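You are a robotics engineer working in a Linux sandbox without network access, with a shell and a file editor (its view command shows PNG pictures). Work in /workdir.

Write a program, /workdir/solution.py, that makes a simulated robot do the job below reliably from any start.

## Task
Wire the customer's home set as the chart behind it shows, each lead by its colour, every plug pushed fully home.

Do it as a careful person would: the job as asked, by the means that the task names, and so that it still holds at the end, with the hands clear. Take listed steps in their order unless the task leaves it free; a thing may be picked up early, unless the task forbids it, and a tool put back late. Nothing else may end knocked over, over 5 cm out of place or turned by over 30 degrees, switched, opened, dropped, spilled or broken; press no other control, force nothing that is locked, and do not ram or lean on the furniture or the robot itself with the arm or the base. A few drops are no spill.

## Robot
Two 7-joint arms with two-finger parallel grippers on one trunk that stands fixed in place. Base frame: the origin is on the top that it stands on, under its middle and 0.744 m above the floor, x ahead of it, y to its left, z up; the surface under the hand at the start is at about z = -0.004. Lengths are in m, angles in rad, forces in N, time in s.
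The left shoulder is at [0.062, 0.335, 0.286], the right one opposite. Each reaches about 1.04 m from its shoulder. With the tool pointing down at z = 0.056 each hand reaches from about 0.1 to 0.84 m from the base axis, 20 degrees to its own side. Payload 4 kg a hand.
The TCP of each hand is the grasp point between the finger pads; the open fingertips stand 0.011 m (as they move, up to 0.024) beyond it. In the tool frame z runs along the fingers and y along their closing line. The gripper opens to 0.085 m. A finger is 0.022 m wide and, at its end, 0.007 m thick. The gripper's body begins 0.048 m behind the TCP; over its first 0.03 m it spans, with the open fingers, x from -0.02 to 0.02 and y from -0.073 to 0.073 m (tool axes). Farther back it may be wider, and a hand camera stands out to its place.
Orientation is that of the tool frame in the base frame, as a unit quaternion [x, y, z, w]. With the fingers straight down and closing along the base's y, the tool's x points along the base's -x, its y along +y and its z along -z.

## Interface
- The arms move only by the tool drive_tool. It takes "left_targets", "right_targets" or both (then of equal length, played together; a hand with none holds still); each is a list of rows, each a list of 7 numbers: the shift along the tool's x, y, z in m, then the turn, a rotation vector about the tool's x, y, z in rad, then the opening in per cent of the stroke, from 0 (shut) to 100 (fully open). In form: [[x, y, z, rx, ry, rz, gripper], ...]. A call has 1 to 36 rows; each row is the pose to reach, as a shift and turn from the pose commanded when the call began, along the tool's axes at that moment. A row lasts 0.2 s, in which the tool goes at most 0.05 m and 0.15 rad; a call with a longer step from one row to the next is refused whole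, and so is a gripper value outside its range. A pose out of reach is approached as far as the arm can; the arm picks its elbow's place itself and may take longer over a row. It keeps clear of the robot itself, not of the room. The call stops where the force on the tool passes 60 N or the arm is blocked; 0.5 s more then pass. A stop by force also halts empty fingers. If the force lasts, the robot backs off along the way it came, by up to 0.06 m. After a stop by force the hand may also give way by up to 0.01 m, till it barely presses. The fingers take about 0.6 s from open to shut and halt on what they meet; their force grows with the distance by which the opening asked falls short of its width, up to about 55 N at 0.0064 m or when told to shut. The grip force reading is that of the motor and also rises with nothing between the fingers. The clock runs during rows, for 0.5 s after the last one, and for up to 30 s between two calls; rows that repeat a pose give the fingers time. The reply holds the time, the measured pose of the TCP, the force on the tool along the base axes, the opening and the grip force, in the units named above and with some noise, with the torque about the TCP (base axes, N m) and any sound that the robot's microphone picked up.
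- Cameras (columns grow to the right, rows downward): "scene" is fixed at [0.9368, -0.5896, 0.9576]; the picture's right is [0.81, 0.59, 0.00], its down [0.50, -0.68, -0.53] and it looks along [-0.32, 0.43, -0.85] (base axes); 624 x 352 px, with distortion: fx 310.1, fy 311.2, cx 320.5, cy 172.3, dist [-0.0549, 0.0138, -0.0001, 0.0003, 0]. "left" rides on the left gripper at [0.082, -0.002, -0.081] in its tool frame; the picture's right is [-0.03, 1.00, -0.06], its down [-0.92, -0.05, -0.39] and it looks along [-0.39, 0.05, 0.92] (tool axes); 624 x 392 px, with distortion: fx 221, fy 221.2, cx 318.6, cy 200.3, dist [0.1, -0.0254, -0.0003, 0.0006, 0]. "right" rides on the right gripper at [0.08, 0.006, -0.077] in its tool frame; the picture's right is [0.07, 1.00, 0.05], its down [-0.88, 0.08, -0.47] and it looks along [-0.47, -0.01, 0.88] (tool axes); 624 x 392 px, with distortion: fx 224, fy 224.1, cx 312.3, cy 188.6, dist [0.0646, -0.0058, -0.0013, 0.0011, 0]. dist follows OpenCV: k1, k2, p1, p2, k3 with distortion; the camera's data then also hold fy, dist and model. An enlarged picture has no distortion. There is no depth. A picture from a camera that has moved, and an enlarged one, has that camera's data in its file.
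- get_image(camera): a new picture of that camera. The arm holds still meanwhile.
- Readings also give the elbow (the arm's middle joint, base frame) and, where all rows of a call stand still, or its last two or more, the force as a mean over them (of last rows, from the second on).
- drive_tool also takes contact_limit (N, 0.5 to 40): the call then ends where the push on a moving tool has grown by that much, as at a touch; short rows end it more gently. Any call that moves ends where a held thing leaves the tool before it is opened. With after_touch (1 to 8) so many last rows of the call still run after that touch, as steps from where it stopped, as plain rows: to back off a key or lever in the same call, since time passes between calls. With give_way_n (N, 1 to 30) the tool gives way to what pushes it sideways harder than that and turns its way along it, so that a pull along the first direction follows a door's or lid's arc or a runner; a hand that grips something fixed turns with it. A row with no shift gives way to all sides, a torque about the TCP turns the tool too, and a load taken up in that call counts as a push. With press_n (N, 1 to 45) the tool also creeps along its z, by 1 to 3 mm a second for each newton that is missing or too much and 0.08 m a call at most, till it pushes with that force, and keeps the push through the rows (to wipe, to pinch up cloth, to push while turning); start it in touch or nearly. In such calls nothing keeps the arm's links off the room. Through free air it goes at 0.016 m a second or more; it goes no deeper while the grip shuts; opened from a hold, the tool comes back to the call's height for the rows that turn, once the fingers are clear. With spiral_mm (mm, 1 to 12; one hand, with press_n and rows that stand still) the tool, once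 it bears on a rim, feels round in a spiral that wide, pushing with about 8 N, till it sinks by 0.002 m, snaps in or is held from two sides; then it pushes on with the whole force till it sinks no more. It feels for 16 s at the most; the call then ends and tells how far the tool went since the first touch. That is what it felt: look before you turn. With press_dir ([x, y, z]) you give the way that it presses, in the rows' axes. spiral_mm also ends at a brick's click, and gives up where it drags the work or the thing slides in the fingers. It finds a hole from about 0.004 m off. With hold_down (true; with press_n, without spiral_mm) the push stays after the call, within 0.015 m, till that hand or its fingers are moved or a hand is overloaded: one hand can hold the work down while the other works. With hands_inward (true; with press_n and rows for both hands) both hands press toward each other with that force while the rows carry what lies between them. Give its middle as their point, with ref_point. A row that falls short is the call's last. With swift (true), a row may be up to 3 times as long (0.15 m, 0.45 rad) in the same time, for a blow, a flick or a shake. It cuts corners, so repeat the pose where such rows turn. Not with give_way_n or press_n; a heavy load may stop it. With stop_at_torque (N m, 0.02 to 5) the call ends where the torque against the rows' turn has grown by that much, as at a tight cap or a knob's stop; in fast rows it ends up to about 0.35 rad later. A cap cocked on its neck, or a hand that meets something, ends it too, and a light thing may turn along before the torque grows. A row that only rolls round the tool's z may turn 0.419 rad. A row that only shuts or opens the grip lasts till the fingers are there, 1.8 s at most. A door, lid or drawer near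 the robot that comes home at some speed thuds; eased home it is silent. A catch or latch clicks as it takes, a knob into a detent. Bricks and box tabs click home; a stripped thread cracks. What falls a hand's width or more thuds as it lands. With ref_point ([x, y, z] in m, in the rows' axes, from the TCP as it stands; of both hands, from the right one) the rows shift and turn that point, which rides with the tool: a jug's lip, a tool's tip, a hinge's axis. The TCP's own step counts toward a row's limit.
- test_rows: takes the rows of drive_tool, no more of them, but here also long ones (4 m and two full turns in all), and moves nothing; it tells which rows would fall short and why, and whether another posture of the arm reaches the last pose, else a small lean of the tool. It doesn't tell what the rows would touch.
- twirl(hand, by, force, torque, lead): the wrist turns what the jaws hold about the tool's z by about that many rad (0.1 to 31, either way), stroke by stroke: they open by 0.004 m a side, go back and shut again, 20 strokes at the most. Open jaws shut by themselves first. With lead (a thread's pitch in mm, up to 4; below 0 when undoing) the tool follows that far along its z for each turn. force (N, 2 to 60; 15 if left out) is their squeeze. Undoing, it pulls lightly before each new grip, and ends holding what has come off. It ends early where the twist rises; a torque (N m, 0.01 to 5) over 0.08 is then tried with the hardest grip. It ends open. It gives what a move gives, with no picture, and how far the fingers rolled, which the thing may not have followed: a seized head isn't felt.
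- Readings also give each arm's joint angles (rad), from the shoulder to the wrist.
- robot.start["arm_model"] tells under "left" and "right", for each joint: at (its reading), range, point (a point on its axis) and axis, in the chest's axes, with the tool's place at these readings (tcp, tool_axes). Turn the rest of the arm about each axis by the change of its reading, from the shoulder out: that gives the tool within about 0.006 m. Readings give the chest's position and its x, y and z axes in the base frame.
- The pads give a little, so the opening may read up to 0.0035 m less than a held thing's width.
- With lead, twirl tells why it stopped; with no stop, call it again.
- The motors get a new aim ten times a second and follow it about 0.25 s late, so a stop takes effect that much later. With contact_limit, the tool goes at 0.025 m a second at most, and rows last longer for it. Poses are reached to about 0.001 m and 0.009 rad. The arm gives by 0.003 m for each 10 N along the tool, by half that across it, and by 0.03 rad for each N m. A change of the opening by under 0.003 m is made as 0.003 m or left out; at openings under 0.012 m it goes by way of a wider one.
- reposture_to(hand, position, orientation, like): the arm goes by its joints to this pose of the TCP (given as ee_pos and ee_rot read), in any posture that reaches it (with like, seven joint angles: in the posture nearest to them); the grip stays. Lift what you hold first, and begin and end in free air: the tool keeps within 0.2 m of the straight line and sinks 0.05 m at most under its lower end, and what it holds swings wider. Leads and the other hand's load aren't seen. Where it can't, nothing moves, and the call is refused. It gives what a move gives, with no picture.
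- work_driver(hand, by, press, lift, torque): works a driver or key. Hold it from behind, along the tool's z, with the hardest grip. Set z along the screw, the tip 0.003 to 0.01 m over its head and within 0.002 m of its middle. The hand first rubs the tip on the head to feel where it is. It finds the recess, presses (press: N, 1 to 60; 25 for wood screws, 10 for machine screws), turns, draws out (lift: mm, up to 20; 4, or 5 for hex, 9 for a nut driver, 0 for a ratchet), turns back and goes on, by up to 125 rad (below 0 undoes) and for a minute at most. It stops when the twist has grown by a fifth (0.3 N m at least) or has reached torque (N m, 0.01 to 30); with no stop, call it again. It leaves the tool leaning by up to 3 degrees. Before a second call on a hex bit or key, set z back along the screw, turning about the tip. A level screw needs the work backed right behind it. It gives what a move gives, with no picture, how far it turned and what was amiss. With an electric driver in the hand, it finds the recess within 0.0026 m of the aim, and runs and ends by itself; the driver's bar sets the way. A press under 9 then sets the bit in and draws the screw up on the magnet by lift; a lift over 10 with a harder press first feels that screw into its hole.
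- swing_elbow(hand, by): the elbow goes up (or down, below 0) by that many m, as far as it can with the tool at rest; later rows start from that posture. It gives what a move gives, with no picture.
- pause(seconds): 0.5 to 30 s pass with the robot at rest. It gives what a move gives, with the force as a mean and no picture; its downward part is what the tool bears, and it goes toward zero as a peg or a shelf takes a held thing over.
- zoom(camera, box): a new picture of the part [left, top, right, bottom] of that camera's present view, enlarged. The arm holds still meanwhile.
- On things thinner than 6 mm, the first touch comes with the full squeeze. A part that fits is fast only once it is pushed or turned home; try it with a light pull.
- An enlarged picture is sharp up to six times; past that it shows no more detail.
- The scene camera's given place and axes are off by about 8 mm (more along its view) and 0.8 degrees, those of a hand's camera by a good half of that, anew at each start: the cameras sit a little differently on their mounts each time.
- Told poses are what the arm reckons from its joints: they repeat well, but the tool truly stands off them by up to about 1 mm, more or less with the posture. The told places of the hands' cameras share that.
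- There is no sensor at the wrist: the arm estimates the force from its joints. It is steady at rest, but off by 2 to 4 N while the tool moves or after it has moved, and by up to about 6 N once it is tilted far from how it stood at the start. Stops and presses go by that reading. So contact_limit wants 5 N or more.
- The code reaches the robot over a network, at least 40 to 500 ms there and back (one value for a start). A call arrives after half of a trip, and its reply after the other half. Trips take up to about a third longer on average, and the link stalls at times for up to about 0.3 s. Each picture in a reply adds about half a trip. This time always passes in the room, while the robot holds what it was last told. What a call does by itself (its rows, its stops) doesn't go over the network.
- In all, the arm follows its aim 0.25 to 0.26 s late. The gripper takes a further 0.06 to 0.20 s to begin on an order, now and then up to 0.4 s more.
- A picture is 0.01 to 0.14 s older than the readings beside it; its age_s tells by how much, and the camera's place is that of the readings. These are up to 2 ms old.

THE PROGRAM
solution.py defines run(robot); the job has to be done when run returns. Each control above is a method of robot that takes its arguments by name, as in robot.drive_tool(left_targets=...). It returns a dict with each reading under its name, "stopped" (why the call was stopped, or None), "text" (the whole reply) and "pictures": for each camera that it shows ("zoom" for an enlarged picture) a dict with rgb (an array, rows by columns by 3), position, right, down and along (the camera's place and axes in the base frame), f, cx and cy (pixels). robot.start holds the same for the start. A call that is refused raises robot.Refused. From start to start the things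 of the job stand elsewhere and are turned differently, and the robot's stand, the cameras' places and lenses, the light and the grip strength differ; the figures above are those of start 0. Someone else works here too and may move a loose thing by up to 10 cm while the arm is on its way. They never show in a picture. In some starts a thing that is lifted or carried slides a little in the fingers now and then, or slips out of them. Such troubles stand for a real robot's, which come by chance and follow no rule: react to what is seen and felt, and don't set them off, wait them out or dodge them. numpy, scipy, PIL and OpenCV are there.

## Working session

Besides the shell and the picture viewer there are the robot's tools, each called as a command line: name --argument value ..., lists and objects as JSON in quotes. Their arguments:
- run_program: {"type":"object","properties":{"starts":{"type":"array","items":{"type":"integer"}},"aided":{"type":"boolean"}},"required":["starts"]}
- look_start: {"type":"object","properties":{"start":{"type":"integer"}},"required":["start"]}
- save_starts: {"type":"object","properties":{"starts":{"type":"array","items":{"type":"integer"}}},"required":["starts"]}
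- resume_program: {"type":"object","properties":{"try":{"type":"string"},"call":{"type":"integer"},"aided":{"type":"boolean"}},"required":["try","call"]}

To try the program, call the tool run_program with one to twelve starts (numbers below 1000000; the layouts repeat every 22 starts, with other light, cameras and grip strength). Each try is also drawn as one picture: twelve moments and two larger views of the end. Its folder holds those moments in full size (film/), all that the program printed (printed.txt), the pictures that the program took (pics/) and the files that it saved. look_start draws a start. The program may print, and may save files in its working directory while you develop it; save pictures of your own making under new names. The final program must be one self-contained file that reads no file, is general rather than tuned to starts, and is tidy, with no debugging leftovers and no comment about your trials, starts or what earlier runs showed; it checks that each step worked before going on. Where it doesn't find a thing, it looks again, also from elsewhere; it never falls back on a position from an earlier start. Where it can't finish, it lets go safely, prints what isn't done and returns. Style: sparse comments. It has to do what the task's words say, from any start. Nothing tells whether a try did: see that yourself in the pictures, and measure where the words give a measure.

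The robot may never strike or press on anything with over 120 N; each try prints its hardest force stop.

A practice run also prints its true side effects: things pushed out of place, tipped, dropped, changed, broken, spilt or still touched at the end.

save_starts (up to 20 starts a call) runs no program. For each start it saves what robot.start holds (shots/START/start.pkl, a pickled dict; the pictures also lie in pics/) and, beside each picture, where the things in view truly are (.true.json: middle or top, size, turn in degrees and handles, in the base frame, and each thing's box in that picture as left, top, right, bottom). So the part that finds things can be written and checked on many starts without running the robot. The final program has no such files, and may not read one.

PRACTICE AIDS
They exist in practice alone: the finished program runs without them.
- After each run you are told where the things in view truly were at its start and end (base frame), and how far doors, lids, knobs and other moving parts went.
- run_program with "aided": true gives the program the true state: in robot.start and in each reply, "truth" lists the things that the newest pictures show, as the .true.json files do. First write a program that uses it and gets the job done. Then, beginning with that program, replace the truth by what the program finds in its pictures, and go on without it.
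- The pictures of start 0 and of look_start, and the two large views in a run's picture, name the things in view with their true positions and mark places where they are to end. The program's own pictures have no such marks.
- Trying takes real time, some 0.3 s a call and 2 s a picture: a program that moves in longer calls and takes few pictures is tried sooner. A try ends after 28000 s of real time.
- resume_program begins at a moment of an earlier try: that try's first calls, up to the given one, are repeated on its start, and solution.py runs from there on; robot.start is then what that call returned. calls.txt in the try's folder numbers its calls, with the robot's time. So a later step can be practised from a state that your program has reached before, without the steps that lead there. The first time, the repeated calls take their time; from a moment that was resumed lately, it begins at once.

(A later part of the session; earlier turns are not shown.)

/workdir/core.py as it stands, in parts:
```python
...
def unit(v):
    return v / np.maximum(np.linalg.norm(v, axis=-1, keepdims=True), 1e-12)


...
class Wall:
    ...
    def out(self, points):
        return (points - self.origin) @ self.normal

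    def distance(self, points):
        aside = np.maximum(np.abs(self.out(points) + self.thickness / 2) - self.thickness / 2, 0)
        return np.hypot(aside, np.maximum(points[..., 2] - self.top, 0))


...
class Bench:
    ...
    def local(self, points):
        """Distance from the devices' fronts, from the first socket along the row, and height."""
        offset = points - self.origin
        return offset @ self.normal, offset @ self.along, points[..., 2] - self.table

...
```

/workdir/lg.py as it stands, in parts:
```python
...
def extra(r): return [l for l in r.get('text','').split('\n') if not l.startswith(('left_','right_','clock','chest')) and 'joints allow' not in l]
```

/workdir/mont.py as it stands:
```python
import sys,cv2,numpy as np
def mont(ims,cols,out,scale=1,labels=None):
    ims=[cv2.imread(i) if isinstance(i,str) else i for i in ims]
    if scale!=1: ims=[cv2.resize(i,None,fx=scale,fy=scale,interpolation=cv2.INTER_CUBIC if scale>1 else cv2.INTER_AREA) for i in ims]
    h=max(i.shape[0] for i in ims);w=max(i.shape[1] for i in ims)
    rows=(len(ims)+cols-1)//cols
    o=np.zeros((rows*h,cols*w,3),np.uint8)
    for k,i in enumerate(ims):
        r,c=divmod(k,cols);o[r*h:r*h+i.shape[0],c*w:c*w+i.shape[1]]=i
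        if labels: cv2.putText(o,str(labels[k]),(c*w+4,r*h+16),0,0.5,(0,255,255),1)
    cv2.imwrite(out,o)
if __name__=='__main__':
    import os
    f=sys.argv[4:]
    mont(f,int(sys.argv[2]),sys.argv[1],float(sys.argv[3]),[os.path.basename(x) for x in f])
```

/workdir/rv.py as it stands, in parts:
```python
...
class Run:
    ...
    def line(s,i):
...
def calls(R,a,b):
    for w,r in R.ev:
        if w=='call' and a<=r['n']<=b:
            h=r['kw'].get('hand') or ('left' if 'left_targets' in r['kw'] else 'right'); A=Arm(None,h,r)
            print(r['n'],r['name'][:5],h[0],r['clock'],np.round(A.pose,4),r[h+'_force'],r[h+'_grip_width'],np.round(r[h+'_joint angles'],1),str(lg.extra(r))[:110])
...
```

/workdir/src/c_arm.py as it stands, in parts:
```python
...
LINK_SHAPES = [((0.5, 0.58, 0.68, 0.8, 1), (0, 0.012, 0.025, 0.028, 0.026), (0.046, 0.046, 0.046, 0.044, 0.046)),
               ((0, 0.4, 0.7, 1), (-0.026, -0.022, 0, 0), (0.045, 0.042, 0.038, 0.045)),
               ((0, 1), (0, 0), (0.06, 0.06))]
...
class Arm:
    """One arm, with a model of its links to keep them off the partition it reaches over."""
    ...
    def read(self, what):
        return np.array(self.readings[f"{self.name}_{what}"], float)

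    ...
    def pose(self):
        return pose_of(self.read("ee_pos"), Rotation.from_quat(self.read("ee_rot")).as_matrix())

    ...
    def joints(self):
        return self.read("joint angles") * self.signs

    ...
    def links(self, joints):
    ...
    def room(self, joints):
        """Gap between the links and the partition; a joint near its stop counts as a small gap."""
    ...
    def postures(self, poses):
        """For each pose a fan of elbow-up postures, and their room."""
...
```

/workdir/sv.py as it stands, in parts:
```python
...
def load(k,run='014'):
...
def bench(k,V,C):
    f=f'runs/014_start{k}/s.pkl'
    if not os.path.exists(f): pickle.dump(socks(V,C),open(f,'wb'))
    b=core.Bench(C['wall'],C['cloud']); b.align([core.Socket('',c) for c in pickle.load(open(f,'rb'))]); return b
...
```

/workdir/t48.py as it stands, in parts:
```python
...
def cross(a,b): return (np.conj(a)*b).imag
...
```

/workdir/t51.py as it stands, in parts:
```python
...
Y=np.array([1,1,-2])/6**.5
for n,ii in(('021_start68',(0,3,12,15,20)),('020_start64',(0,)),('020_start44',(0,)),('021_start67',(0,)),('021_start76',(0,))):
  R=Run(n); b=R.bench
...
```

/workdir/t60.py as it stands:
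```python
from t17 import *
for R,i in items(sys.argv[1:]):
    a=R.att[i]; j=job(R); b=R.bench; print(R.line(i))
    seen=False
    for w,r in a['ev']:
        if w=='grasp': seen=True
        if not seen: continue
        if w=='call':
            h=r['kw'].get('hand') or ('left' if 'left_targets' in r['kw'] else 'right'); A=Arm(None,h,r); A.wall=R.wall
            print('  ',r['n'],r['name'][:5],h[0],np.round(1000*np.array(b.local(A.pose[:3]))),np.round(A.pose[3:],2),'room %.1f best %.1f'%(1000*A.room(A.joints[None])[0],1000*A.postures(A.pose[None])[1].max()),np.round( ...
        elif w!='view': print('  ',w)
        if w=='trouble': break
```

```bash
cd /workdir && cat > t71.py <<'E'
from rv import *
import glob
for n in sorted(glob.glob('runs/02[4-6]_*')):
    for nm,kw,r in lg.read(n):
        if nm!='note' and 'leant' in r.get('text',''): print(n,r['n'],nm,lg.extra(r))
E
python t71.py | cut -c1-400; python t60.py 026:138:9 | cut -c1-200
```

```text
runs/025_start131 78 reposture_to ['the right upper arm leant on something, up to 22 N']
runs/025_start131 79 drive_tool ['the right upper arm leant on something, up to 23 N']
runs/026_start138 418 drive_tool ['the right forearm leant on something, up to 65 N', 'hardest press of base, trunk or arm so far: 59 N', 'stops so far: 1', 'stopped in row 13 (right hand): the arm was blocked (forearm on something outside); the commanded pose is now the measured one']
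runs/026_start138 419 drive_tool ['the right forearm leant on something, up to 78 N', 'hardest press of base, trunk or arm so far: 69 N', 'stops so far: 2', 'stopped in row 1 (right hand): the arm was blocked (forearm on something outside); the commanded pose is now the measured one']
runs/026_start138 420 reposture_to ['the right forearm leant on something, up to 29 N', 'hardest press of base, trunk or arm so far: 69 N', 'stops so far: 2']
runs/026_start138 421 drive_tool ['the right forearm leant on something, up to 13 N', 'hardest press of base, trunk or arm so far: 69 N', 'stops so far: 2']
runs/026_start138 422 reposture_to ['the right forearm leant on something, up to 13 N', 'hardest press of base, trunk or arm so far: 69 N', 'stops so far: 2']
9 n396 r red(36,360|-8) s1.0>4 i1.0 z7 SQ c0.0 t0.08 w13.5 LEANT
   grasp
   404 drive r [ 38. 360.  88.] [-0.01 -0.08 -0.13] room 26.0 best 29.7 [ 0.49  0.87 -0.12  1.26  0.06  0.95  0.52] [-1.3, 1.4, 0.1] None
   hover
   406 drive r [ 39. 361.  44.] [-0.01 -0.08 -0.13] room 21.2 best 27.3 [ 0.49  0.93 -0.12  1.29  0.07  0.86  0.52] [-0.8, 1.1, -0.3] None
   407 drive r [ 39. 360.  27.] [-0.01 -0.08 -0.13] room 14.3 best 24.6 [ 0.49  0.96 -0.11  1.3   0.07  0.82  0.52] [-3.0, 2.3, 0.3] None
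   408 drive r [ 39. 360.  27.] [-0.01 -0.09 -0.13] room 15.4 best 24.2 [ 0.5   0.95 -0.12  1.31  0.07  0.81  0.52] [-2.0, 1.3, 2.8] None
   grip
   goal
   409 drive r [ 38. 359.  80.] [-0.01 -0.08 -0.13] room 25.2 best 28.9 [ 0.5   0.87 -0.12  1.28  0.06  0.92  0.52] [-1.3, 1.5, 0.1] None
   410 repos r [ 39. 360.  80.] [-0.01 -0.08 -0.13] room 25.7 best 28.9 [ 0.59  0.88 -0.3   1.28  0.23  0.94  0.4 ] [-2.0, 0.0, -0.2] None
   411 repos r [ 39. 360.  79.] [-0.01 -0.08 -0.13] room 26.6 best 28.9 [ 0.68  0.91 -0.48  1.29  0.41  0.96  0.28] [-1.8, 0.7, 0.1] None
   412 repos r [ 38. 360.  80.] [-0.01 -0.08 -0.13] room 28.0 best 28.9 [ 0.76  0.94 -0.65  1.29  0.57  1.01  0.18] [-1.3, 2.1, -0.8] None
   413 repos r [ 39. 360.  80.] [-0.01 -0.08 -0.13] room 30.2 best 28.9 [ 0.84  1.   -0.85  1.3   0.75  1.09  0.07] [-1.8, 1.8, 0.3] None
   414 drive r [114. 269.  81.] [ 0.   -0.69 -1.28] room 6.8 best 7.4 [ 0.83  0.92 -0.77  1.83  2.01  0.31 -0.15] [-0.8, -0.4, -0.1] None
   415 repos r [114. 269.  81.] [ 0.   -0.69 -1.28] room 3.9 best 7.4 [ 0.74  0.87 -0.63  1.83  2.15  0.21 -0.36] [-1.1, 0.1, -1.5] None
   416 drive r [127. 254.  80.] [ 0.  -0.8 -1.5] room 0.6 best 15.0 [ 0.84  0.98 -0.82  1.89  2.46  0.42 -0.34] [-1.1, 0.5, -1.0] None
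   417 repos r [127. 253.  80.] [ 0.  -0.8 -1.5] room 7.7 best 15.0 [ 0.72  0.9  -0.62  1.89  2.74  0.34 -0.71] [0.1, 0.3, -2.3] None
   418 drive r [134. 249.  40.] [ 0.   -0.82 -1.51] room 2.2 best 11.7 [ 0.74  1.03 -0.68  1.87  2.76  0.45 -0.63] [-2.8, 0.2, -2.6] stopped in row 13 (right hand)
   419 drive r [137. 251.  44.] [ 0.01 -0.85 -1.54] room -1.0 best 10.6 [ 0.75  1.04 -0.69  1.88  2.8   0.48 -0.64] [-3.7, 2.0, -2.1] stopped in row 1 (right hand):
   420 repos r [137. 251.  45.] [ 0.01 -0.85 -1.54] room 2.0 best 10.7 [ 0.67  1.   -0.56  1.88  2.98  0.46 -0.9 ] [-1.5, -0.5, -0.1] None
   421 drive r [100. 249.  79.] [ 0.01 -0.85 -1.54] room -4.4 best 16.9 [ 0.8   0.92 -0.7   2.01  2.83  0.49 -0.71] [-0.5, 1.0, -1.2] None
   422 repos r [100. 249.  79.] [ 0.01 -0.84 -1.54] room 3.2 best 17.0 [ 0.74  0.89 -0.61  2.01  2.94  0.47 -0.87] [-2.1, -1.1, 0.5] None
   423 drive r [ 87. 248.  90.] [ 0.01 -0.84 -1.54] room -0.9 best 15.8 [ 0.78  0.86 -0.65  2.05  2.91  0.47 -0.83] [0.8, -0.6, -0.7] None
   424 drive r [ 86. 248. 103.] [ 0.02 -0.78 -1.38] room 7.6 best 14.7 [ 0.75  0.79 -0.63  2.    2.7   0.34 -0.84] [-1.3, 1.8, 1.2] None
   425 repos r [ 87. 249. 103.] [ 0.02 -0.78 -1.38] room 3.3 best 14.7 [ 0.88  0.87 -0.85  2.01  2.4   0.43 -0.46] [-0.7, 0.1, -1.3] None
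   426 drive r [ 86. 248. 109.] [ 0.01 -0.74 -1.32] room 8.1 best 10.3 [ 0.84  0.83 -0.8   1.98  2.3   0.35 -0.45] [-1.1, 1.0, -0.4] None
   427 drive r [ 86. 248. 113.] [ 0.01 -0.72 -1.28] room 6.6 best 8.7 [ 0.8   0.79 -0.74  1.96  2.2   0.3  -0.44] [-0.1, -0.2, 1.0] None
   428 repos r [ 86. 249. 114.] [ 0.01 -0.72 -1.28] room 6.7 best 8.7 [ 0.95  0.9  -1.    1.96  2.01  0.48 -0.15] [-0.4, 0.8, -0.2] None
   429 drive r [ 79. 248. 220.] [-0.  -0.1 -0. ] room 22.2 best 26.3 [ 0.64  0.84 -0.94  1.12  0.67  1.36 -0.18] [-1.5, 1.4, 0.8] None
   430 drive r [ 81. 248. 221.] [-0.   -0.1   0.01] room 22.0 best 26.2 [ 0.64  0.85 -0.94  1.12  0.67  1.37 -0.19] [-1.2, 1.7, 0.8] None
   431 drive r [ 98.  43. 240.] [ 0.   -0.28  0.  ] room 28.6 best 30.2 [ 0.35  0.73 -0.94  1.32  0.75  1.15 -0.63] [-2.2, 0.8, -0.3] None
   433 drive r [ 98. 281. 240.] [ 0.   -0.28  0.01] room 28.1 best 29.7 [ 0.78  0.79 -1.    1.23  0.7   1.16 -0.17] [-1.5, 0.1, 0.3] None
   435 drive r [-56.  25. 306.] [ 0.  -0.3  0. ] room 24.9 best 26.6 [ 0.63  0.33 -1.16  1.72  0.51  1.06 -0.68] [-0.5, 0.9, -0.1] None
   436 drive l [ 98. 519. 241.] [ 0.   -0.28  0.  ] room 27.1 best 27.5 [-0.51  0.73  0.13  1.05  0.03  1.11 -0.43] [-0.6, 1.5, -0.8] None
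   438 drive l [ 98. 758. 241.] [-0.   -0.28  0.  ] room 26.3 best 30.1 [-0.07  0.59  0.08  1.32 -0.05  0.96  0.  ] [-0.3, 0.1, -1.0] None
```

```bash
cd /workdir && python - <<'E' 2>&1 | cut -c1-220
from rv import *
for n,a,b in (('020_start44',15,32),('021_start76',32,42),('021_start79',45,52)):
    R=Run(n); print(n,len(R.att))
    for i in range(a,min(b,len(R.att))):
        try: print(R.line(i))
        except Exception as e: print(i,repr(e))
R=Run('025_start131')
for w,r in R.ev:
    if w=='call' and 74<=r['n']<=83:
        h=r['kw'].get('hand') or ('left' if 'left_targets' in r['kw'] else 'right'); A=Arm(None,h,r); A.wall=R.wall; b=R.bench
        print('  ',r['n'],r['name'][:5],h[0],np.round(1000*np.array(b.local(A.pose[:3]))),np.round(A.pose[3:],2),'room %.1f best %.1f'%(1000*A.room(A.joints[None])[0],1000*A.postures(A.pose[None])[1].max()),np.round(A.joints,2),r[h+'_force'],lg.extra(r))
print(R.map['n'])
E
cat src/d_wall.py; cat runs/026_start138/*.txt | head -0; ls runs/026_start138
```

```text
020_start44 50
15 n634 l yellow(50,599|-10) s0.5>6 !! it is not where it seemed to be
16 n650 miss1 l yellow(155,705|-138) s0.0>9!680 i0.0 z7 st3(88,687|-26) c4.8 t0.55 HAUL30(164,705) h0.04[-9.2,-1.2] w3.1
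17 n690 l yellow(74,546|30) s0.6>6 i0.4 z7 SQ c1.1 t0.21 w14.0 P 5.6/8 3.8/14 -0.6/15* -0.7/23* seat0.9[-0.3,-0.1]
18 n728 r yellow(151,435|128) s0.8>9!580 i0.8 z7 st3(73,561|127) c2.9 t0.55 w2.5
19 n760 l yellow(77,591|-137) s0.4>9!580 i0.4 z12 st14(156,601|-97) c1.6 t0.21 SNAG h0.46[0.1,0.2] w12.3 !! the left arm cannot get there over the partition
20 n791 r yellow(77,589|-104) s0.4>9!580 i0.4 z8 st3(72,542|-56) c1.6 t0.35 ROLL-1.6 h0.45[-0.1,0.0] w2.8
21 n823 l yellow(76,559|-96) s0.5>9!580 i0.7 z9 st12(157,601|-84) c1.8 t0.15 SNAG ROLL-1.3 w12.0 !! the left arm cannot get there over the partition
22 n855 r yellow(74,560|-89) s0.5>9!580 i0.6 z9 st12(157,520|-96) c1.4 t0.35 ROLL-1.3 w12.0
23 n894 miss1 r yellow(115,435|101) s0.0>9!580 i0.0 z7 st4 c2.9 t0.45 HAUL38(105,494) h0.02[0.1,0.8] touch5.7 !! the fingers met something
24 n926 l yellow(169,522|-148) s0.4>9!580 i0.4 z10 st12(159,586|-113) c1.8 t0.56 SNAG ROLL-1.5 h0.43[0.2,0.0] w12.3 !! the left arm cannot get there over the partition
25 n976 l yellow(168,527|-151) s0.5>9!580 i0.4 z10 st12(143,557|-119) c1.4 t0.68 SNAG ROLL-1.5 h0.44[-0.2,-0.0] w12.3 !! the left arm cannot get there over the partition
26 n1016 r yellow(162,531|-143) s0.4>9!580 i0.4 z7 st3 c2.5 t0.27 HAUL140(121,454) h0.23[4.2,-0.3] w0.3 !! the fingers closed to 0.0003 m
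27 n1045 l yellow(54,528|-52) s0.5>9 i0.7 z19 st4(52,586|-3) c1.9 t0.15 SNAG ROLL-1.4 w2.8 !! the left arm was stopped: stopped in row 3 (left hand): the 
28 n1074 miss1 r yellow(147,457|103) s0.0>9!580 i0.0 z7 HAUL52(128,459) !! the fingers cannot get at it
29 n1098 l yellow(110,555|-85) s0.4>9!580 i0.5 z10 st14(65,571|-43) c1.6 t0.26 ROLL-0.7 h0.47[-0.0,-0.1] w14.0
30 n1126 miss1 l yellow(111,504|-28) s0.0>9!580 i0.0 z7 st4(85,571|-2) c1.6 t0.26 HAUL195(55,549) h0.02[0.4,2.4] w2.5
31 n1159 miss1 l yellow(111,505|-35) s0.0>9!580 i0.0 z7 st4(78,555|-3) c2.0 t0.21 HAUL195(54,553) h0.01[-4.7,2.1] w5.9
021_start76 50
32 n1120 r yellow(43,391|60) s0.9>6 i1.0 z10 st12 c0.9 t0.25 ROLL-0.8 w18.7 !! the fingers closed to 0.0187 m
33 n1147 l yellow(43,391|58) s0.9>6 i0.9 z5 HAUL32(87,413) !! the fingers cannot get at it
34 n1163 l yellow(43,392|61) s0.7>6 i0.9 z11 st4(45,371|25) c3.0 t0.37 ROLL-0.8 w2.4
35 n1197 l yellow(35,407|33) s0.7>6 i0.9 z10 st12(140,396|90) c4.3 t0.08 SNAG ROLL-1.3 w12.7 seat0.6[-0.1,0.2] !! the left arm was stopped: stopped in row 2 (left hand): the 
36 n1234 l yellow(50,424|29) s0.7>6 i0.7 z9 st12(141,458|91) c1.5 t0.08 SNAG ROLL-1.3 w12.7 seat0.9[-0.7,-0.2] !! the left arm cannot get there over the partition
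37 n1287 r yellow(51,451|63) s0.8>6 i0.9 z8 SQ c2.2 t0.21 ROLL0.7 w19.2 !! the fingers closed to 0.0192 m
38 n1312 r yellow(58,458|53) s0.8>6 i0.9 z8 st3(101,464|7) c2.3 t0.39 ROLL0.6 w1.6
39 n1343 l yellow(48,451|59) s0.7>6 i0.8 z8 st3 c2.8 t0.21 ROLL0.6 w0.0 !! the fingers closed to 0.0000 m
40 n1369 l yellow(78,471|30) s0.6>6 i0.9 z8 st3(24,464|29) c3.4 t0.25 ROLL0.5 w2.9
41 n1398 l yellow(32,454|50) s0.9>6 i0.9 z5 HAUL30(42,444) !! the fingers cannot get at it
021_start79 50
45 n1412 r blue(67,228|65) s0.6>7!300 i0.6 z13 st3(68,299|1) c2.1 t0.15 SNAG w3.3 seat0.8[-0.5,0.5] !! the right arm was stopped: stopped in row 4 (right hand): th
46 n1448 r blue(68,224|63) s0.7>7!300 i0.7 z6 st3(84,288|64) c2.3 t0.34 HAUL54(123,230) SNAG h0.00[0.2,1.5] w2.6 seat0.9[-0.5,0.1] !! the right arm was stopped: stopped in row 3 (right hand): th
47 n1480 r blue(74,199|55) s0.7>7!300 i0.7 z14 st4(118,262|55) c2.8 t0.37 SNAG w2.3 seat0.9[-0.7,0.3] !! the right arm was stopped: stopped in row 2 (right hand): th
48 n1513 r blue(67,210|11) s0.5>7!300 i0.6 z15 st12(142,306|100) c1.7 t0.08 SNAG ROLL1.4 w12.9 seat0.9[-0.5,-0.2] !! the right arm was stopped: stopped in row 4 (right hand): th
49 n1562 r blue(78,208|63) s0.7>7!300 i0.6 z15 st3(102,281|69) c2.4 t0.47 SNAG h0.51[-1.8,-0.0] w2.3 !! the right arm was stopped: stopped in row 3 (right hand): th
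   74 repos r [ 82. 642. 115.] [-0.06 -0.3  -0.19] room 5.8 best 12.6 [ 0.64  1.09 -0.32  0.76  0.1   1.09  0.68] [0.1, -2.1, -0.9] []
   75 drive r [ 52. 698. 114.] [-0.08 -0.41 -0.19] room 5.6 best 14.5 [ 0.79  1.09 -0.39  0.82  0.04  0.98  0.83] [1.6, -0.3, 0.6] []
   77 repos r [ 51. 697. 114.] [-0.08 -0.41 -0.19] room 16.1 best 15.3 [ 0.74  1.08 -0.22  0.81 -0.14  0.98  0.91] [0.8, -0.5, -0.3] []
   78 repos r [ 50. 701. 118.] [-0.07 -0.42 -0.19] room 4.1 best 16.5 [ 0.66  1.07  0.02  0.8  -0.39  1.01  1.02] [0.5, -1.2, -2.2] ['the right upper arm leant on something, up to 22 N']
   79 drive r [  9. 751. 130.] [-0.09 -0.47 -0.2 ] room 9.2 best 10.2 [ 0.79  1.09 -0.04  0.73 -0.41  1.07  1.13] [2.3, -1.4, 0.1] ['the right upper arm leant on something, up to 23 N']
   81 drive r [  5. 750. 220.] [-0.08 -0.41 -0.2 ] room 9.5 best 10.3 [ 0.76  1.07  0.    0.47 -0.35  1.36  0.99] [0.5, -0.6, -1.0] []
   82 drive r [ 85.   2. 240.] [-0.06 -0.28 -0.2 ] room 27.1 best 30.1 [-0.67  0.64  0.23  1.26 -0.06  0.98 -0.28] [1.5, -0.3, -1.8] []
79
# The partition and its chart

WALL_CAP = 0.005


class Wall:
    """The partition, found from the points on its chart and the edges of its top."""

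    def __init__(self, cloud, views):
        self.heading = 0.0
        for step, count in ((0.02, 20), (0.003, 8)):
            trials = self.heading + step * np.arange(-count, count + 1)
            sharpness = [sum((self.edges(view, heading)[1] ** 2).sum() for view in views)
                         for heading in trials]
            self.heading = trials[0] + step * peak(sharpness)
        self.normal, self.along = level(self.heading), level(self.heading + np.pi / 2)
        depth = cloud @ self.normal
        raised = (cloud[:, 2] > 0.1) & (cloud[:, 2] < 0.4) & (depth > 0.15) & (depth < 0.6)
        near = (np.abs(depth - np.arange(0.15, 0.6, 0.002)[:, None]) < 0.005) & raised
        chart = cloud[near[near.sum(1).argmax()]]
        if len(chart) < 12:
            raise Trouble("the partition with the chart was not found")
        depths = np.median(chart @ self.normal) + np.arange(-0.04, 0.006, 0.0005)
        heights = np.arange(0.36, 0.45, 0.0005)[:, None]
        front, back = 0, 0
        for view in views:
            angles, edges = self.edges(view, self.heading)
            seen = np.arctan2(view.eye @ self.normal - depths, view.eye[2] - heights)
            front = front + np.interp(seen, angles, edges.mean(1))
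            back = back + np.interp(seen, angles, np.abs(edges).max(1))
        row, column = np.unravel_index(np.argmax(front[:, 64:]), front[:, 64:].shape)
        row = min(row + round(WALL_CAP / 0.0005), len(heights) - 1)
        self.origin, self.top = depths[64 + column] * self.normal, heights[row, 0]
        self.thickness = depths[64 + column] - depths[np.argmax(back[row, :column + 36])]

    @staticmethod
    def edges(view, heading):
        """Strength of the level edges that run square to a heading, by their angle from plumb."""
        angles = np.arange(-0.2, 1.4, 0.003)
        rays = view.eye - np.sin(angles)[:, None] * level(heading) - np.cos(angles)[:, None] * UP
        fan = rays[:, None] + np.linspace(-1.2, 1.2, 120)[:, None] * level(heading + np.pi / 2)
        slope = ndimage.gaussian_filter1d(np.log(view.sample(fan) + 10), 1.2, 0, order=1)
        return angles, np.nan_to_num(np.clip(slope, -0.05, 0.05)).sum(1)

    def point(self, out, along, z):
        return self.origin + out * self.normal + along * self.along + z * UP

    def out(self, points):
        return (points - self.origin) @ self.normal

    def distance(self, points):
        aside = np.maximum(np.abs(self.out(points) + self.thickness / 2) - self.thickness / 2, 0)
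        return np.hypot(aside, np.maximum(points[..., 2] - self.top, 0))


HUES = {"red": 35, "yellow": 80, "green": 147, "blue": -117}


def read_chart(views, wall, sockets):
    """The colour of the wire that the chart, a scale drawing of the row, runs to each socket."""
    places = np.array([socket.centre @ wall.along for socket in sockets])
    middle, pixel = (places[0] + places[-1]) / 2, 0.001
    plane = grid(wall.point(0, middle, wall.top), UP, np.arange(-0.26, -0.1, 0.004),
                 wall.along, np.arange(-0.6, 0.6, pixel))
    total, count = 0, 0
    for view in views:
        if wall.out(view.eye) > 0.1:
            shown = np.log(view.sample(plane, view.unhidden()) + 10)
            ink = shown - np.nanmedian(np.vstack([shown[:, 300:900].reshape(-1, 3), np.ones(3)]), 0)
            weight = np.isfinite(ink) * (unit(view.eye - plane) @ wall.normal)[..., None] ** 8
            total, count = total + weight * np.nan_to_num(ink), count + weight
    ink = ndimage.uniform_filter(total / (count + 1e-9), (6, 5, 1))
    _, hue, strength = tint((ink - ndimage.median_filter(ink, (1, 45, 1)))[:, :, None])
    match = strength / (strength + 0.06) * np.exp(8 * np.cos(np.radians(hue - list(HUES.values()))) - 8)
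    trials = np.mgrid[0.55:1.05:0.004, -0.1:0.1:0.002].reshape(2, -1, 1)
    square = [socket.shape == "square" for socket in sockets]
    columns = ((0.6 + trials[1] + trials[0] * (places[square] - middle)) / pixel).astype(int)
    worth = np.array([np.sqrt(row[columns].max(2)).sum(1) for row in match])
    row, trial = np.unravel_index(worth.argmax(), worth.shape)
    table = match[row, columns[trial]]
    wires = [list(HUES)[k] for k in table.argmax(1)]
    if sorted(wires) != sorted(2 * list(HUES)) or table.max(1).min() < 0.3:
        raise Trouble("the chart could not be read")
    return [{"round": "black", "flat": "white"}.get(socket.shape) or wires.pop(0) for socket in sockets]
calls.txt
film
film.png
log.pkl
pics
printed.txt
solution.py
```

```bash
cd /workdir && cat > t72.py <<'E'
from rv import *
import glob,pickle
from multiprocessing import Pool
def gaps(A):
    joints=A.joints[None]
    points, hinges, _ = A.links(joints); outward = hinges[:, 3] * A.side
    ends = [(points[:, 2], points[:, 3] + 0.0127 * outward),(points[:, 3], points[:, 5]), (points[:, 5], points[:, 7])]
    g=[]
    for (a, b), (share, bend, radius) in zip(ends, LINK_SHAPES):
        bend, radius = (np.interp(np.linspace(0, 1, 32), share, v)[:, None] for v in (bend, radius))
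        balls = np.linspace(a, b, 32) + bend[..., None] * outward
        d=(A.wall.distance(balls) - radius)[:,0]; k=d.argmin()
        p=balls[k,0]; e=1e-4; n=-np.array([A.wall.distance(p+e*x)-A.wall.distance(p) for x in np.eye(3)])/e
        ax=unit(b-a)[0]; 
        g+=[d.min(),k/31,np.degrees(np.arctan2(n@outward[0],n@np.cross(hinges[0,3],ax)))]
    return g
def one(n):
    R=Run(n[5:]); out=[]
    if not R.bench: return n,None,[]
    for w,r in R.ev:
        if w=='call' and r['n']>30:
            h=r['kw'].get('hand') or ('left' if 'left_targets' in r['kw'] else 'right'); A=Arm(None,h,r); A.wall=R.wall
            out.append([r['n'],A.side,('upper arm leant' in r['text'])+2*('forearm leant' in r['text']),*gaps(A),*R.bench.local(A.links(A.joints[None])[0][0,5])])
    C=np.array([s.centre for s in R.bench.sockets]); o=R.wall.out(C)
    return n,(o[0],o[-1],R.wall.top-C[0,2],R.wall.thickness,R.wall.heading),np.array(out)
if __name__=='__main__':
    D=list(Pool(2).imap(one,sorted(glob.glob('runs/019_*')+glob.glob('runs/02[0-6]_*'))))
    pickle.dump(D,open('v/gaps.pkl','wb'))
    for n,w,o in D:
        if w is None: continue
        print(n[5:],np.round(1000*np.array(w),1),'min',np.round(1000*o[:,[3,6,9]].min(0),1),'leant',[(int(r[0]),int(r[2]),round(1000*r[3],1),round(r[4],2),round(r[5]),round(1000*r[6],1),round(r[7],2),round(r[8])) for r in o[o[:,2]>0].tolist()][:3])
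E
python t72.py | cut -c1-250
```

```text
019_start22 [254.6 257.3 368.7  18.5  38.1] min [  6.2  11.2 100.2] leant []
019_start23 [258.8 259.3 367.   18.5 124.7] min [ 2.8  2.  95.2] leant []
019_start24 [254.9 255.4 371.3  18.   11.8] min [ 3.2  1.8 98.9] leant []
019_start25 [256.6 257.5 368.3  18.  -82.6] min [ 3.5  1.8 81.1] leant []
019_start28 [258.3 259.5 365.1  18.5   2.9] min [  5.1   9.5 100.7] leant []
019_start29 [ 255.7  255.5  369.    19.  -108.9] min [ 3.1  3.6 99.1] leant []
019_start31 [260.7 261.1 363.1  19.5 -31.3] min [ 3.9  2.5 96.9] leant []
019_start32 [255.5 258.8 369.3  18.  -26.8] min [ 4.6  6.4 99.2] leant []
019_start37 [ 257.9  258.4  368.    18.  -163.2] min [  3.    5.3 101.9] leant []
019_start42 [256.8 257.  368.1  18.5  58.5] min [  4.9   5.  100.4] leant []
019_start43 [ 260.1  260.   366.3   18.  -198.1] min [  1.8   5.8 101.6] leant []
020_start44 [255.  256.1 368.6  18.   37.4] min [  4.    0.9 100.5] leant []
020_start48 [255.1 253.1 371.3  17.5  84.8] min [ 3.7  5.  99.8] leant []
020_start50 [254.8 255.2 369.2  17.5   3.6] min [ 4.1  8.6 99.4] leant []
020_start51 [ 256.6  256.8  368.4   18.  -107.8] min [ 4.6  5.6 99.3] leant []
020_start53 [259.4 257.9 367.4  18.5 -32.4] min [ 3.8  6.4 83.2] leant []
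020_start54 [259.4 259.4 366.2  19.5 -30.7] min [  4.6   6.2 100. ] leant []
020_start55 [ 259.4  258.2  367.3   18.  -188.9] min [  2.7   4.1 102.1] leant []
020_start56 [ 259.6  259.1  366.4   18.5 -191.1] min [  5.6   3.3 101.7] leant []
020_start59 [ 259.   258.8  365.6   19.  -162.8] min [  2.2   3.9 100.6] leant []
020_start64 [257.3 256.  368.1  18.5  56.8] min [  3.7   4.3 102.4] leant []
020_start65 [ 257.1  258.4  368.5   18.  -194.1] min [  2.3   4.  100.6] leant []
021_start66 [257.3 257.2 367.2  18.   35.1] min [  3.6  13.  100.1] leant []
021_start67 [259.8 258.1 367.8  18.5 123.8] min [ 4.2  7.3 94.6] leant []
021_start68 [257.3 257.2 368.3  17.5  11.3] min [  3.9   5.6 101.2] leant []
021_start69 [255.6 255.7 370.6  18.5 -83.4] min [ 3.1  8.1 80.2] leant []
021_start71 [256.1 256.6 369.2  17.    9.3] min [  4.4  10.3 101.3] leant []
021_start74 [260.2 259.2 365.7  19.   22.2] min [  6.4   9.3 101. ] leant []
021_start76 [258.9 259.4 366.8  18.  -31.3] min [ 3.3  3.7 99.1] leant []
021_start79 [ 257.8  258.4  366.8   19.  -234.6] min [  2.7   2.5 100.3] leant []
021_start80 [257.2 257.5 366.7  18.5  74.3] min [ 5.5  6.3 79.9] leant []
021_start86 [257.8 257.8 368.2  17.5  57.9] min [  3.7   8.4 100.6] leant []
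022_start15 [ 258.7  259.2  366.5   18.5 -163.7] min [ 7.1  4.9 77. ] leant []
022_start2 [256.6 256.  369.8  17.   11.3] min [  7.8  12.3 101.9] leant []
022_start21 [ 259.4  259.3  366.6   18.  -196.1] min [ 4.9  1.7 67.3] leant []
022_start7 [ 257.4  256.5  368.4   17.5 -108.1] min [  4.9   5.3 100. ] leant []
023_start2 [254.9 254.1 371.5  17.   10.6] min [  4.7   7.8 101. ] leant []
023_start21 [ 258.7  259.   367.5   18.  -195.2] min [ 3.3  5.9 67.7] leant []
023_start7 [ 254.8  256.1  370.3   17.5 -105.8] min [ 3.8  3.5 98.2] leant []
024_start101 [ 257.   258.3  367.1   19.  -233.7] min [ 3.2  2.2 10.5] leant []
024_start103 [ 256.9  257.6  368.4   17.5 -161.5] min [ 4.   1.5 65.6] leant []
024_start104 [259.1 258.  368.3  18.5  76.9] min [ 5.   3.2 71.8] leant []
024_start105 [258.6 257.7 366.8  19.   98.9] min [ 4.9  6.1 99. ] leant []
024_start109 [ 260.8  260.4  364.8   19.5 -197.1] min [ 2.9  8.4 61.9] leant []
024_start89 [259.7 258.5 367.   18.5 123.9] min [  3.    3.3 100.9] leant []
024_start90 [258.  257.9 367.1  17.5  12. ] min [  4.3   7.5 102. ] leant []
024_start95 [ 257.2  257.2  368.2   18.  -110.2] min [ 4.8  4.4 99.6] leant []
024_start96 [258.9 259.4 366.8  18.   23.5] min [  4.    5.5 100.5] leant []
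024_start98 [259.6 259.8 366.1  18.  -28.6] min [ 4.1  3.7 99.7] leant []
025_start122 [ 257.8  258.1  367.7   18.5 -189.8] min [ 4.7  1.8 49.3] leant []
025_start123 [ 259.   258.5  366.5   19.  -236.2] min [ 4.8  3.3 42. ] leant []
025_start125 [ 256.1  258.3  368.6   18.5 -160.6] min [ 5.2  3.9 36.5] leant []
025_start128 [260.  258.7 366.8  17.5 -75. ] min [  3.5   7.1 101.2] leant []
025_start129 [ 256.1  256.6  369.5   18.  -150.7] min [ 8.1  5.6 55. ] leant []
025_start131 [ 258.5  258.6  367.4   18.5 -195.3] min [ 4.1  4.6 53.3] leant [(78, 1, 4.1, 0.71, 34, 28.2, 0.29, -15), (79, 1, 16.4, 0.77, 35, 9.2, 0.45, -16)]
026_start132 [257.6 255.9 366.9  18.   35.2] min [  4.6   6.4 101.2] leant []
026_start133 [259.2 258.  366.9  18.5 122.6] min [ 3.6  5.1 54.2] leant []
026_start134 [255.1 255.6 370.9  18.   12. ] min [ 4.1 10.2 81.2] leant []
026_start135 [256.4 257.2 367.9  19.  -82.8] min [ 4.5  8.7 80.7] leant []
026_start136 [255.5 255.2 369.   18.   85.3] min [ 3.8  7.4 29.6] leant []
026_start137 [255.  254.1 371.   18.    7.4] min [  5.7  10.8 101. ] leant []
026_start138 [255.  255.  368.5  18.    2.9] min [ 3.9 -4.4 41.8] leant [(418, 2, 24.4, 0.68, -10, 2.2, 0.23, -35), (419, 2, 23.3, 0.71, -15, -1.0, 0.23, -35), (420, 2, 24.5, 0.68, -9, 13.6, 0.29, -28)]
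026_start139 [ 261.7  260.7  363.1   19.  -108.7] min [ 4.4 10.9 67.8] leant []
026_start140 [257.3 256.7 369.6  18.   24.1] min [ 3.   6.1 98.9] leant []
026_start141 [258.8 259.2 366.5  18.5 -30.3] min [ 5.6  6.2 37.4] leant []
```

```bash
cd /workdir && cat > t73.py <<'E'
import pickle,numpy as np
np.set_printoptions(linewidth=200,suppress=True)
D=pickle.load(open('v/gaps.pkl','rb')); O=np.vstack([o for n,w,o in D if w is not None])
for name,c,bit in (('upper',3,1),('fore',6,2)):
    print(name)
    for a in range(-70,70,10):
        m=(O[:,c+2]>=a)&(O[:,c+2]<a+10)&(O[:,c]<0.02); ok=m&(O[:,2]==0)
        if ok.any():
            k=np.argsort(O[ok,c])[:4]
            print(a,ok.sum(),'n<6:',(ok&(O[:,c]<0.006)).sum(),np.round(1000*O[ok,c][k],1),np.round(O[ok,c+1][k],2),'LEANT',np.round(1000*O[m&(O[:,2]==bit),c],1))
E
python t73.py; ls; ls runs | head -60 | tr '\n' ' '
```

```text
upper
-50 10 n<6: 1 [ 5.7 10.  11.4 12. ] [0.65 0.58 0.71 0.65] LEANT []
-40 90 n<6: 3 [3.5 5.4 5.4 6.6] [0.68 0.58 0.58 0.61] LEANT []
-30 327 n<6: 7 [3.1 3.1 4.3 4.9] [0.71 0.71 0.71 0.71] LEANT []
-20 1194 n<6: 62 [3.6 3.7 3.7 3.8] [0.65 0.65 0.68 0.84] LEANT []
-10 2302 n<6: 153 [2.7 2.9 3.  3. ] [0.65 0.61 0.65 0.65] LEANT []
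0 1646 n<6: 52 [1.8 2.2 2.3 2.3] [0.9 0.9 0.9 0.9] LEANT []
10 950 n<6: 37 [3.1 3.3 3.5 3.6] [0.68 0.87 0.87 0.71] LEANT []
20 336 n<6: 11 [4.2 4.5 4.5 4.7] [0.61 0.71 0.74 0.74] LEANT []
30 55 n<6: 0 [6.3 7.8 9.1 9.3] [0.81 0.9  0.68 0.65] LEANT [ 4.1 16.4]
40 14 n<6: 0 [11.  11.3 11.9 12.2] [0.68 0.65 0.65 0.61] LEANT []
50 2 n<6: 0 [10.2 11. ] [0.58 0.68] LEANT []
fore
-60 7 n<6: 0 [ 8.7  9.9 13.4 15.2] [0.26 0.1  0.16 0.26] LEANT []
-50 255 n<6: 5 [2.2 4.6 4.6 5.4] [0.19 0.06 0.06 0.1 ] LEANT []
-40 1061 n<6: 50 [-0.5  0.6  0.9  1.4] [0.39 0.32 0.23 0.26] LEANT [ 2.2 -1.   3.2]
-30 472 n<6: 22 [-0.9  1.5  1.7  2. ] [0.48 0.45 0.45 0.39] LEANT [13.6 -4.4]
-20 327 n<6: 15 [2.5 3.2 3.3 3.5] [0.39 0.45 0.19 0.19] LEANT []
-10 287 n<6: 33 [3.9 4.2 4.4 4.5] [0.26 0.26 0.23 0.29] LEANT []
0 62 n<6: 5 [3.4 4.7 5.  5. ] [0.29 0.29 0.32 0.32] LEANT []
10 4 n<6: 2 [ 5.3  5.3 10.6 13.5] [0.26 0.26 0.26 0.26] LEANT []
av.py
ba0.py
ba1.py
build.sh
cam.py
core.py
cv.py
dev_collect.py
dev_push.py
dev_short.py
dev_touch.py
devlog.py
e1.py
e2.py
e3.py
e4.py
e5.py
e6.py
ed.py
fake.py
gv.py
lg.py
lib0.py
log.pkl
mkresume.py
mont.py
ov.py
pics
pv.py
reach.py
runs
rv.py
shots
solution.py
src
start0
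survey0.py
sv.py
t1.py
t10.py
t11.py
t12.py
t13.py
t14.py
t15.py
t16.py
t17.py
t18.py
t19.py
t2.py
t20.py
t21.py
t22.py
t23.py
t24.py
t25.py
t26.py
t27.py
t28.py
t29.py
t3.py
t30.py
t31.py
t32.py
t33.py
t34.py
t35.py
t36.py
t37.py
t38.py
t39.py
t4.py
t40.py
t41.py
t42.py
t43.py
t44.py
t45.py
t46.py
t47.py
t48.py
t49.py
t5.py
t50.py
t51.py
t52.py
t53.py
t54.py
t55.py
t56.py
t57.py
t58.py
t59.py
t6.py
t60.py
t61.py
t62.py
t63.py
t64.py
t65.py
t66.py
t7.py
t70.py
t71.py
t72.py
t73.py
t8.py
t9.py
v
003_start13 004_start13 005_start20 006_start20 007_start20 008_start20 009_start20 010_start20 011_start20 012_start1 012_start11 012_start13 012_start2 012_start4 012_start7 013_start13 013_start20 014_start11 014_start12 014_start13 014_start14 014_start15 014_start16 014_start17 014_start18 014_start19 014_start20 014_start21 015_start15 015_start20 016_start12 016_start14 016_start16 016_start17 017_start16 018_start0 018_start11 018_start15 018_start20 018_start21 018_start3 018_start5 018_start8 019_start22 019_start23 019_start24 019_start25 019_start26 019_start28 019_start29 019_start31 019_start32 019_start37 019_start42 019_start43 020_start44 020_start46 020_start48 020_start50 020_start51 
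```

```bash
cd /workdir && python - <<'E'
import pickle,numpy as np
np.set_printoptions(linewidth=200,suppress=True,precision=3)
D=pickle.load(open('v/gaps.pkl','rb'))
for n,w,o in D:
    if w is None: continue
    m=(o[:,14]<0.275)
    if m.any(): print(n[5:],[(int(r[0]),int(r[2]),*[round(1000*x) for x in r[12:15]]) for r in o[m].tolist()][:6])
O=np.vstack([o for n,w,o in D if w is not None]); print(np.percentile(O[:,14],[0,.1,1,5,50]))
E
python - <<'E'
import json,glob
f=sorted(glob.glob('/workdir/shots/6/pics/*.true.json'))
for x in f[-1:]:
    for t in json.load(open(x)) if isinstance(json.load(open(x)),list) else json.load(open(x)).get('things'): print(str(t)[:230])
E
```

```text
019_start23 [(407, 0, -47, 286, 266), (408, 0, -47, 285, 273)]
019_start24 [(518, 0, -5, 44, 265), (519, 0, -5, 44, 266)]
019_start37 [(114, 0, -48, 300, 266), (115, 0, -48, 300, 266)]
019_start42 [(208, 0, -18, 20, 266), (209, 0, -18, 20, 267), (996, 0, -7, -20, 271), (997, 0, -7, -20, 271)]
020_start44 [(877, 0, -55, 517, 269), (878, 0, -55, 517, 271), (879, 0, -54, 516, 272), (992, 0, -37, 511, 269), (993, 0, -37, 511, 268)]
020_start53 [(512, 0, -4, 601, 266), (513, 0, -3, 602, 267)]
020_start59 [(144, 0, -7, 859, 267), (145, 0, -7, 859, 267)]
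020_start65 [(240, 0, -16, 774, 269), (241, 0, -16, 774, 269)]
022_start15 [(179, 0, -29, 799, 267), (180, 0, -28, 797, 267)]
023_start21 [(137, 0, -3, 45, 265), (138, 0, -4, 46, 266), (139, 0, -3, 45, 266), (241, 0, -22, 780, 269), (242, 0, -22, 780, 269)]
024_start103 [(457, 0, 6, 368, 268), (458, 0, 5, 368, 268), (459, 0, 5, 368, 268), (539, 0, -17, 808, 265), (540, 0, -16, 808, 266)]
024_start109 [(237, 0, -19, 778, 269), (238, 0, -19, 778, 269)]
024_start89 [(253, 0, 4, 831, 267), (254, 0, 4, 831, 267), (255, 0, 4, 832, 267), (287, 0, -1, 667, 267), (288, 0, -1, 667, 267)]
026_start138 [(317, 0, -86, 456, 268), (318, 0, -84, 455, 269), (418, 2, -92, 249, 251), (419, 2, -95, 248, 249), (420, 2, -96, 250, 248), (609, 0, -93, 386, 246)]
[0.246 0.272 0.31  0.33  0.403]
{'name': 'green lead', 'centre': [0.816, -0.277, -0.001], 'corners': [[0.749, -0.226, 0.002], [0.725, -0.254, 0.002], [0.854, -0.329, -0.002], [0.886, -0.285, -0.002]], 'top_z': 0.002, 'box': [286, 269, 320, 320]}
{'name': 'green plug', 'centre': [0.706, -0.247, 0.002], 'size': [0.014, 0.012, 0.046], 'yaw': 68.0, 'tilt': 90, 'foot_top_z': [-0.004, 0.008], 'box': [280, 256, 288, 270]}
{'name': 'green plug', 'centre': [0.73, -0.217, 0.002], 'size': [0.014, 0.012, 0.046], 'yaw': 67.0, 'tilt': 90, 'foot_top_z': [-0.004, 0.008], 'box': [293, 256, 302, 269]}
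{'name': 'black lead', 'centre': [0.731, -0.418, -0.001], 'corners': [[0.65, -0.347, 0.002], [0.651, -0.414, 0.002], [0.783, -0.469, -0.002], [0.795, -0.411, -0.002]], 'top_z': 0.002, 'box': [221, 271, 257, 331]}
{'name': 'black plug', 'centre': [0.634, -0.404, 0.002], 'size': [0.011, 0.011, 0.043], 'yaw': 60.0, 'tilt': 90, 'foot_top_z': [-0.004, 0.007], 'box': [221, 272, 225, 284]}
{'name': 'black plug', 'centre': [0.633, -0.337, 0.002], 'size': [0.011, 0.011, 0.043], 'yaw': 60.0, 'tilt': 90, 'foot_top_z': [-0.004, 0.007], 'box': [241, 259, 246, 271]}
{'name': 'red lead', 'centre': [0.764, -0.013, -0.001], 'corners': [[0.676, 0.072, 0.002], [0.676, 0.072, 0.002], [0.777, -0.085, -0.002], [0.825, -0.025, -0.002]], 'top_z': 0.002, 'box': [339, 204, 374, 255]}
{'name': 'red plug', 'centre': [0.699, 0.0, 0.002], 'size': [0.014, 0.012, 0.046], 'yaw': 36.0, 'tilt': 90, 'foot_top_z': [-0.004, 0.008], 'box': [342, 213, 348, 225]}
{'name': 'red plug', 'centre': [0.659, 0.085, 0.002], 'size': [0.014, 0.012, 0.046], 'yaw': 53.0, 'tilt': 90, 'foot_top_z': [-0.004, 0.008], 'box': [353, 194, 358, 205]}
{'name': 'yellow lead', 'centre': [0.798, 0.174, 0.0], 'corners': [[0.827, 0.227, 0.002], [0.7, 0.138, 0.002], [0.749, 0.126, 0.002], [0.869, 0.176, -0.002]], 'top_z': 0.003, 'box': [376, 199, 428, 225]}
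{'name': 'yellow plug', 'centre': [0.732, 0.113, 0.002], 'size': [0.014, 0.012, 0.046], 'yaw': 127.0, 'tilt': 90, 'foot_top_z': [-0.004, 0.008], 'box': [371, 204, 385, 211]}
{'name': 'yellow plug', 'centre': [0.681, 0.127, 0.002], 'size': [0.014, 0.012, 0.046], 'yaw': 120.0, 'tilt': 90, 'foot_top_z': [-0.004, 0.008], 'box': [362, 194, 376, 201]}
{'name': 'blue lead', 'centre': [0.723, -0.162, -0.001], 'corners': [[0.778, -0.116, -0.002], [0.637, -0.149, 0.002], [0.636, -0.205, 0.002], [0.787, -0.175, -0.002]], 'top_z': 0.002, 'box': [280, 232, 336, 269]}
{'name': 'blue plug', 'centre': [0.614, -0.205, 0.002], 'size': [0.014, 0.012, 0.046], 'yaw': 88.0, 'tilt': 90, 'foot_top_z': [-0.004, 0.008], 'box': [270, 232, 281, 242]}
{'name': 'blue plug', 'centre': [0.616, -0.149, 0.002], 'size': [0.014, 0.012, 0.046], 'yaw': 88.0, 'tilt': 90, 'foot_top_z': [-0.004, 0.008], 'box': [285, 222, 297, 233]}
{'name': 'white lead', 'centre': [0.756, 0.247, -0.001], 'corners': [[0.815, 0.291, -0.002], [0.672, 0.293, 0.002], [0.673, 0.156, 0.002], [0.818, 0.231, -0.002]], 'top_z': 0.002, 'box': [374, 174, 434, 206]}
```

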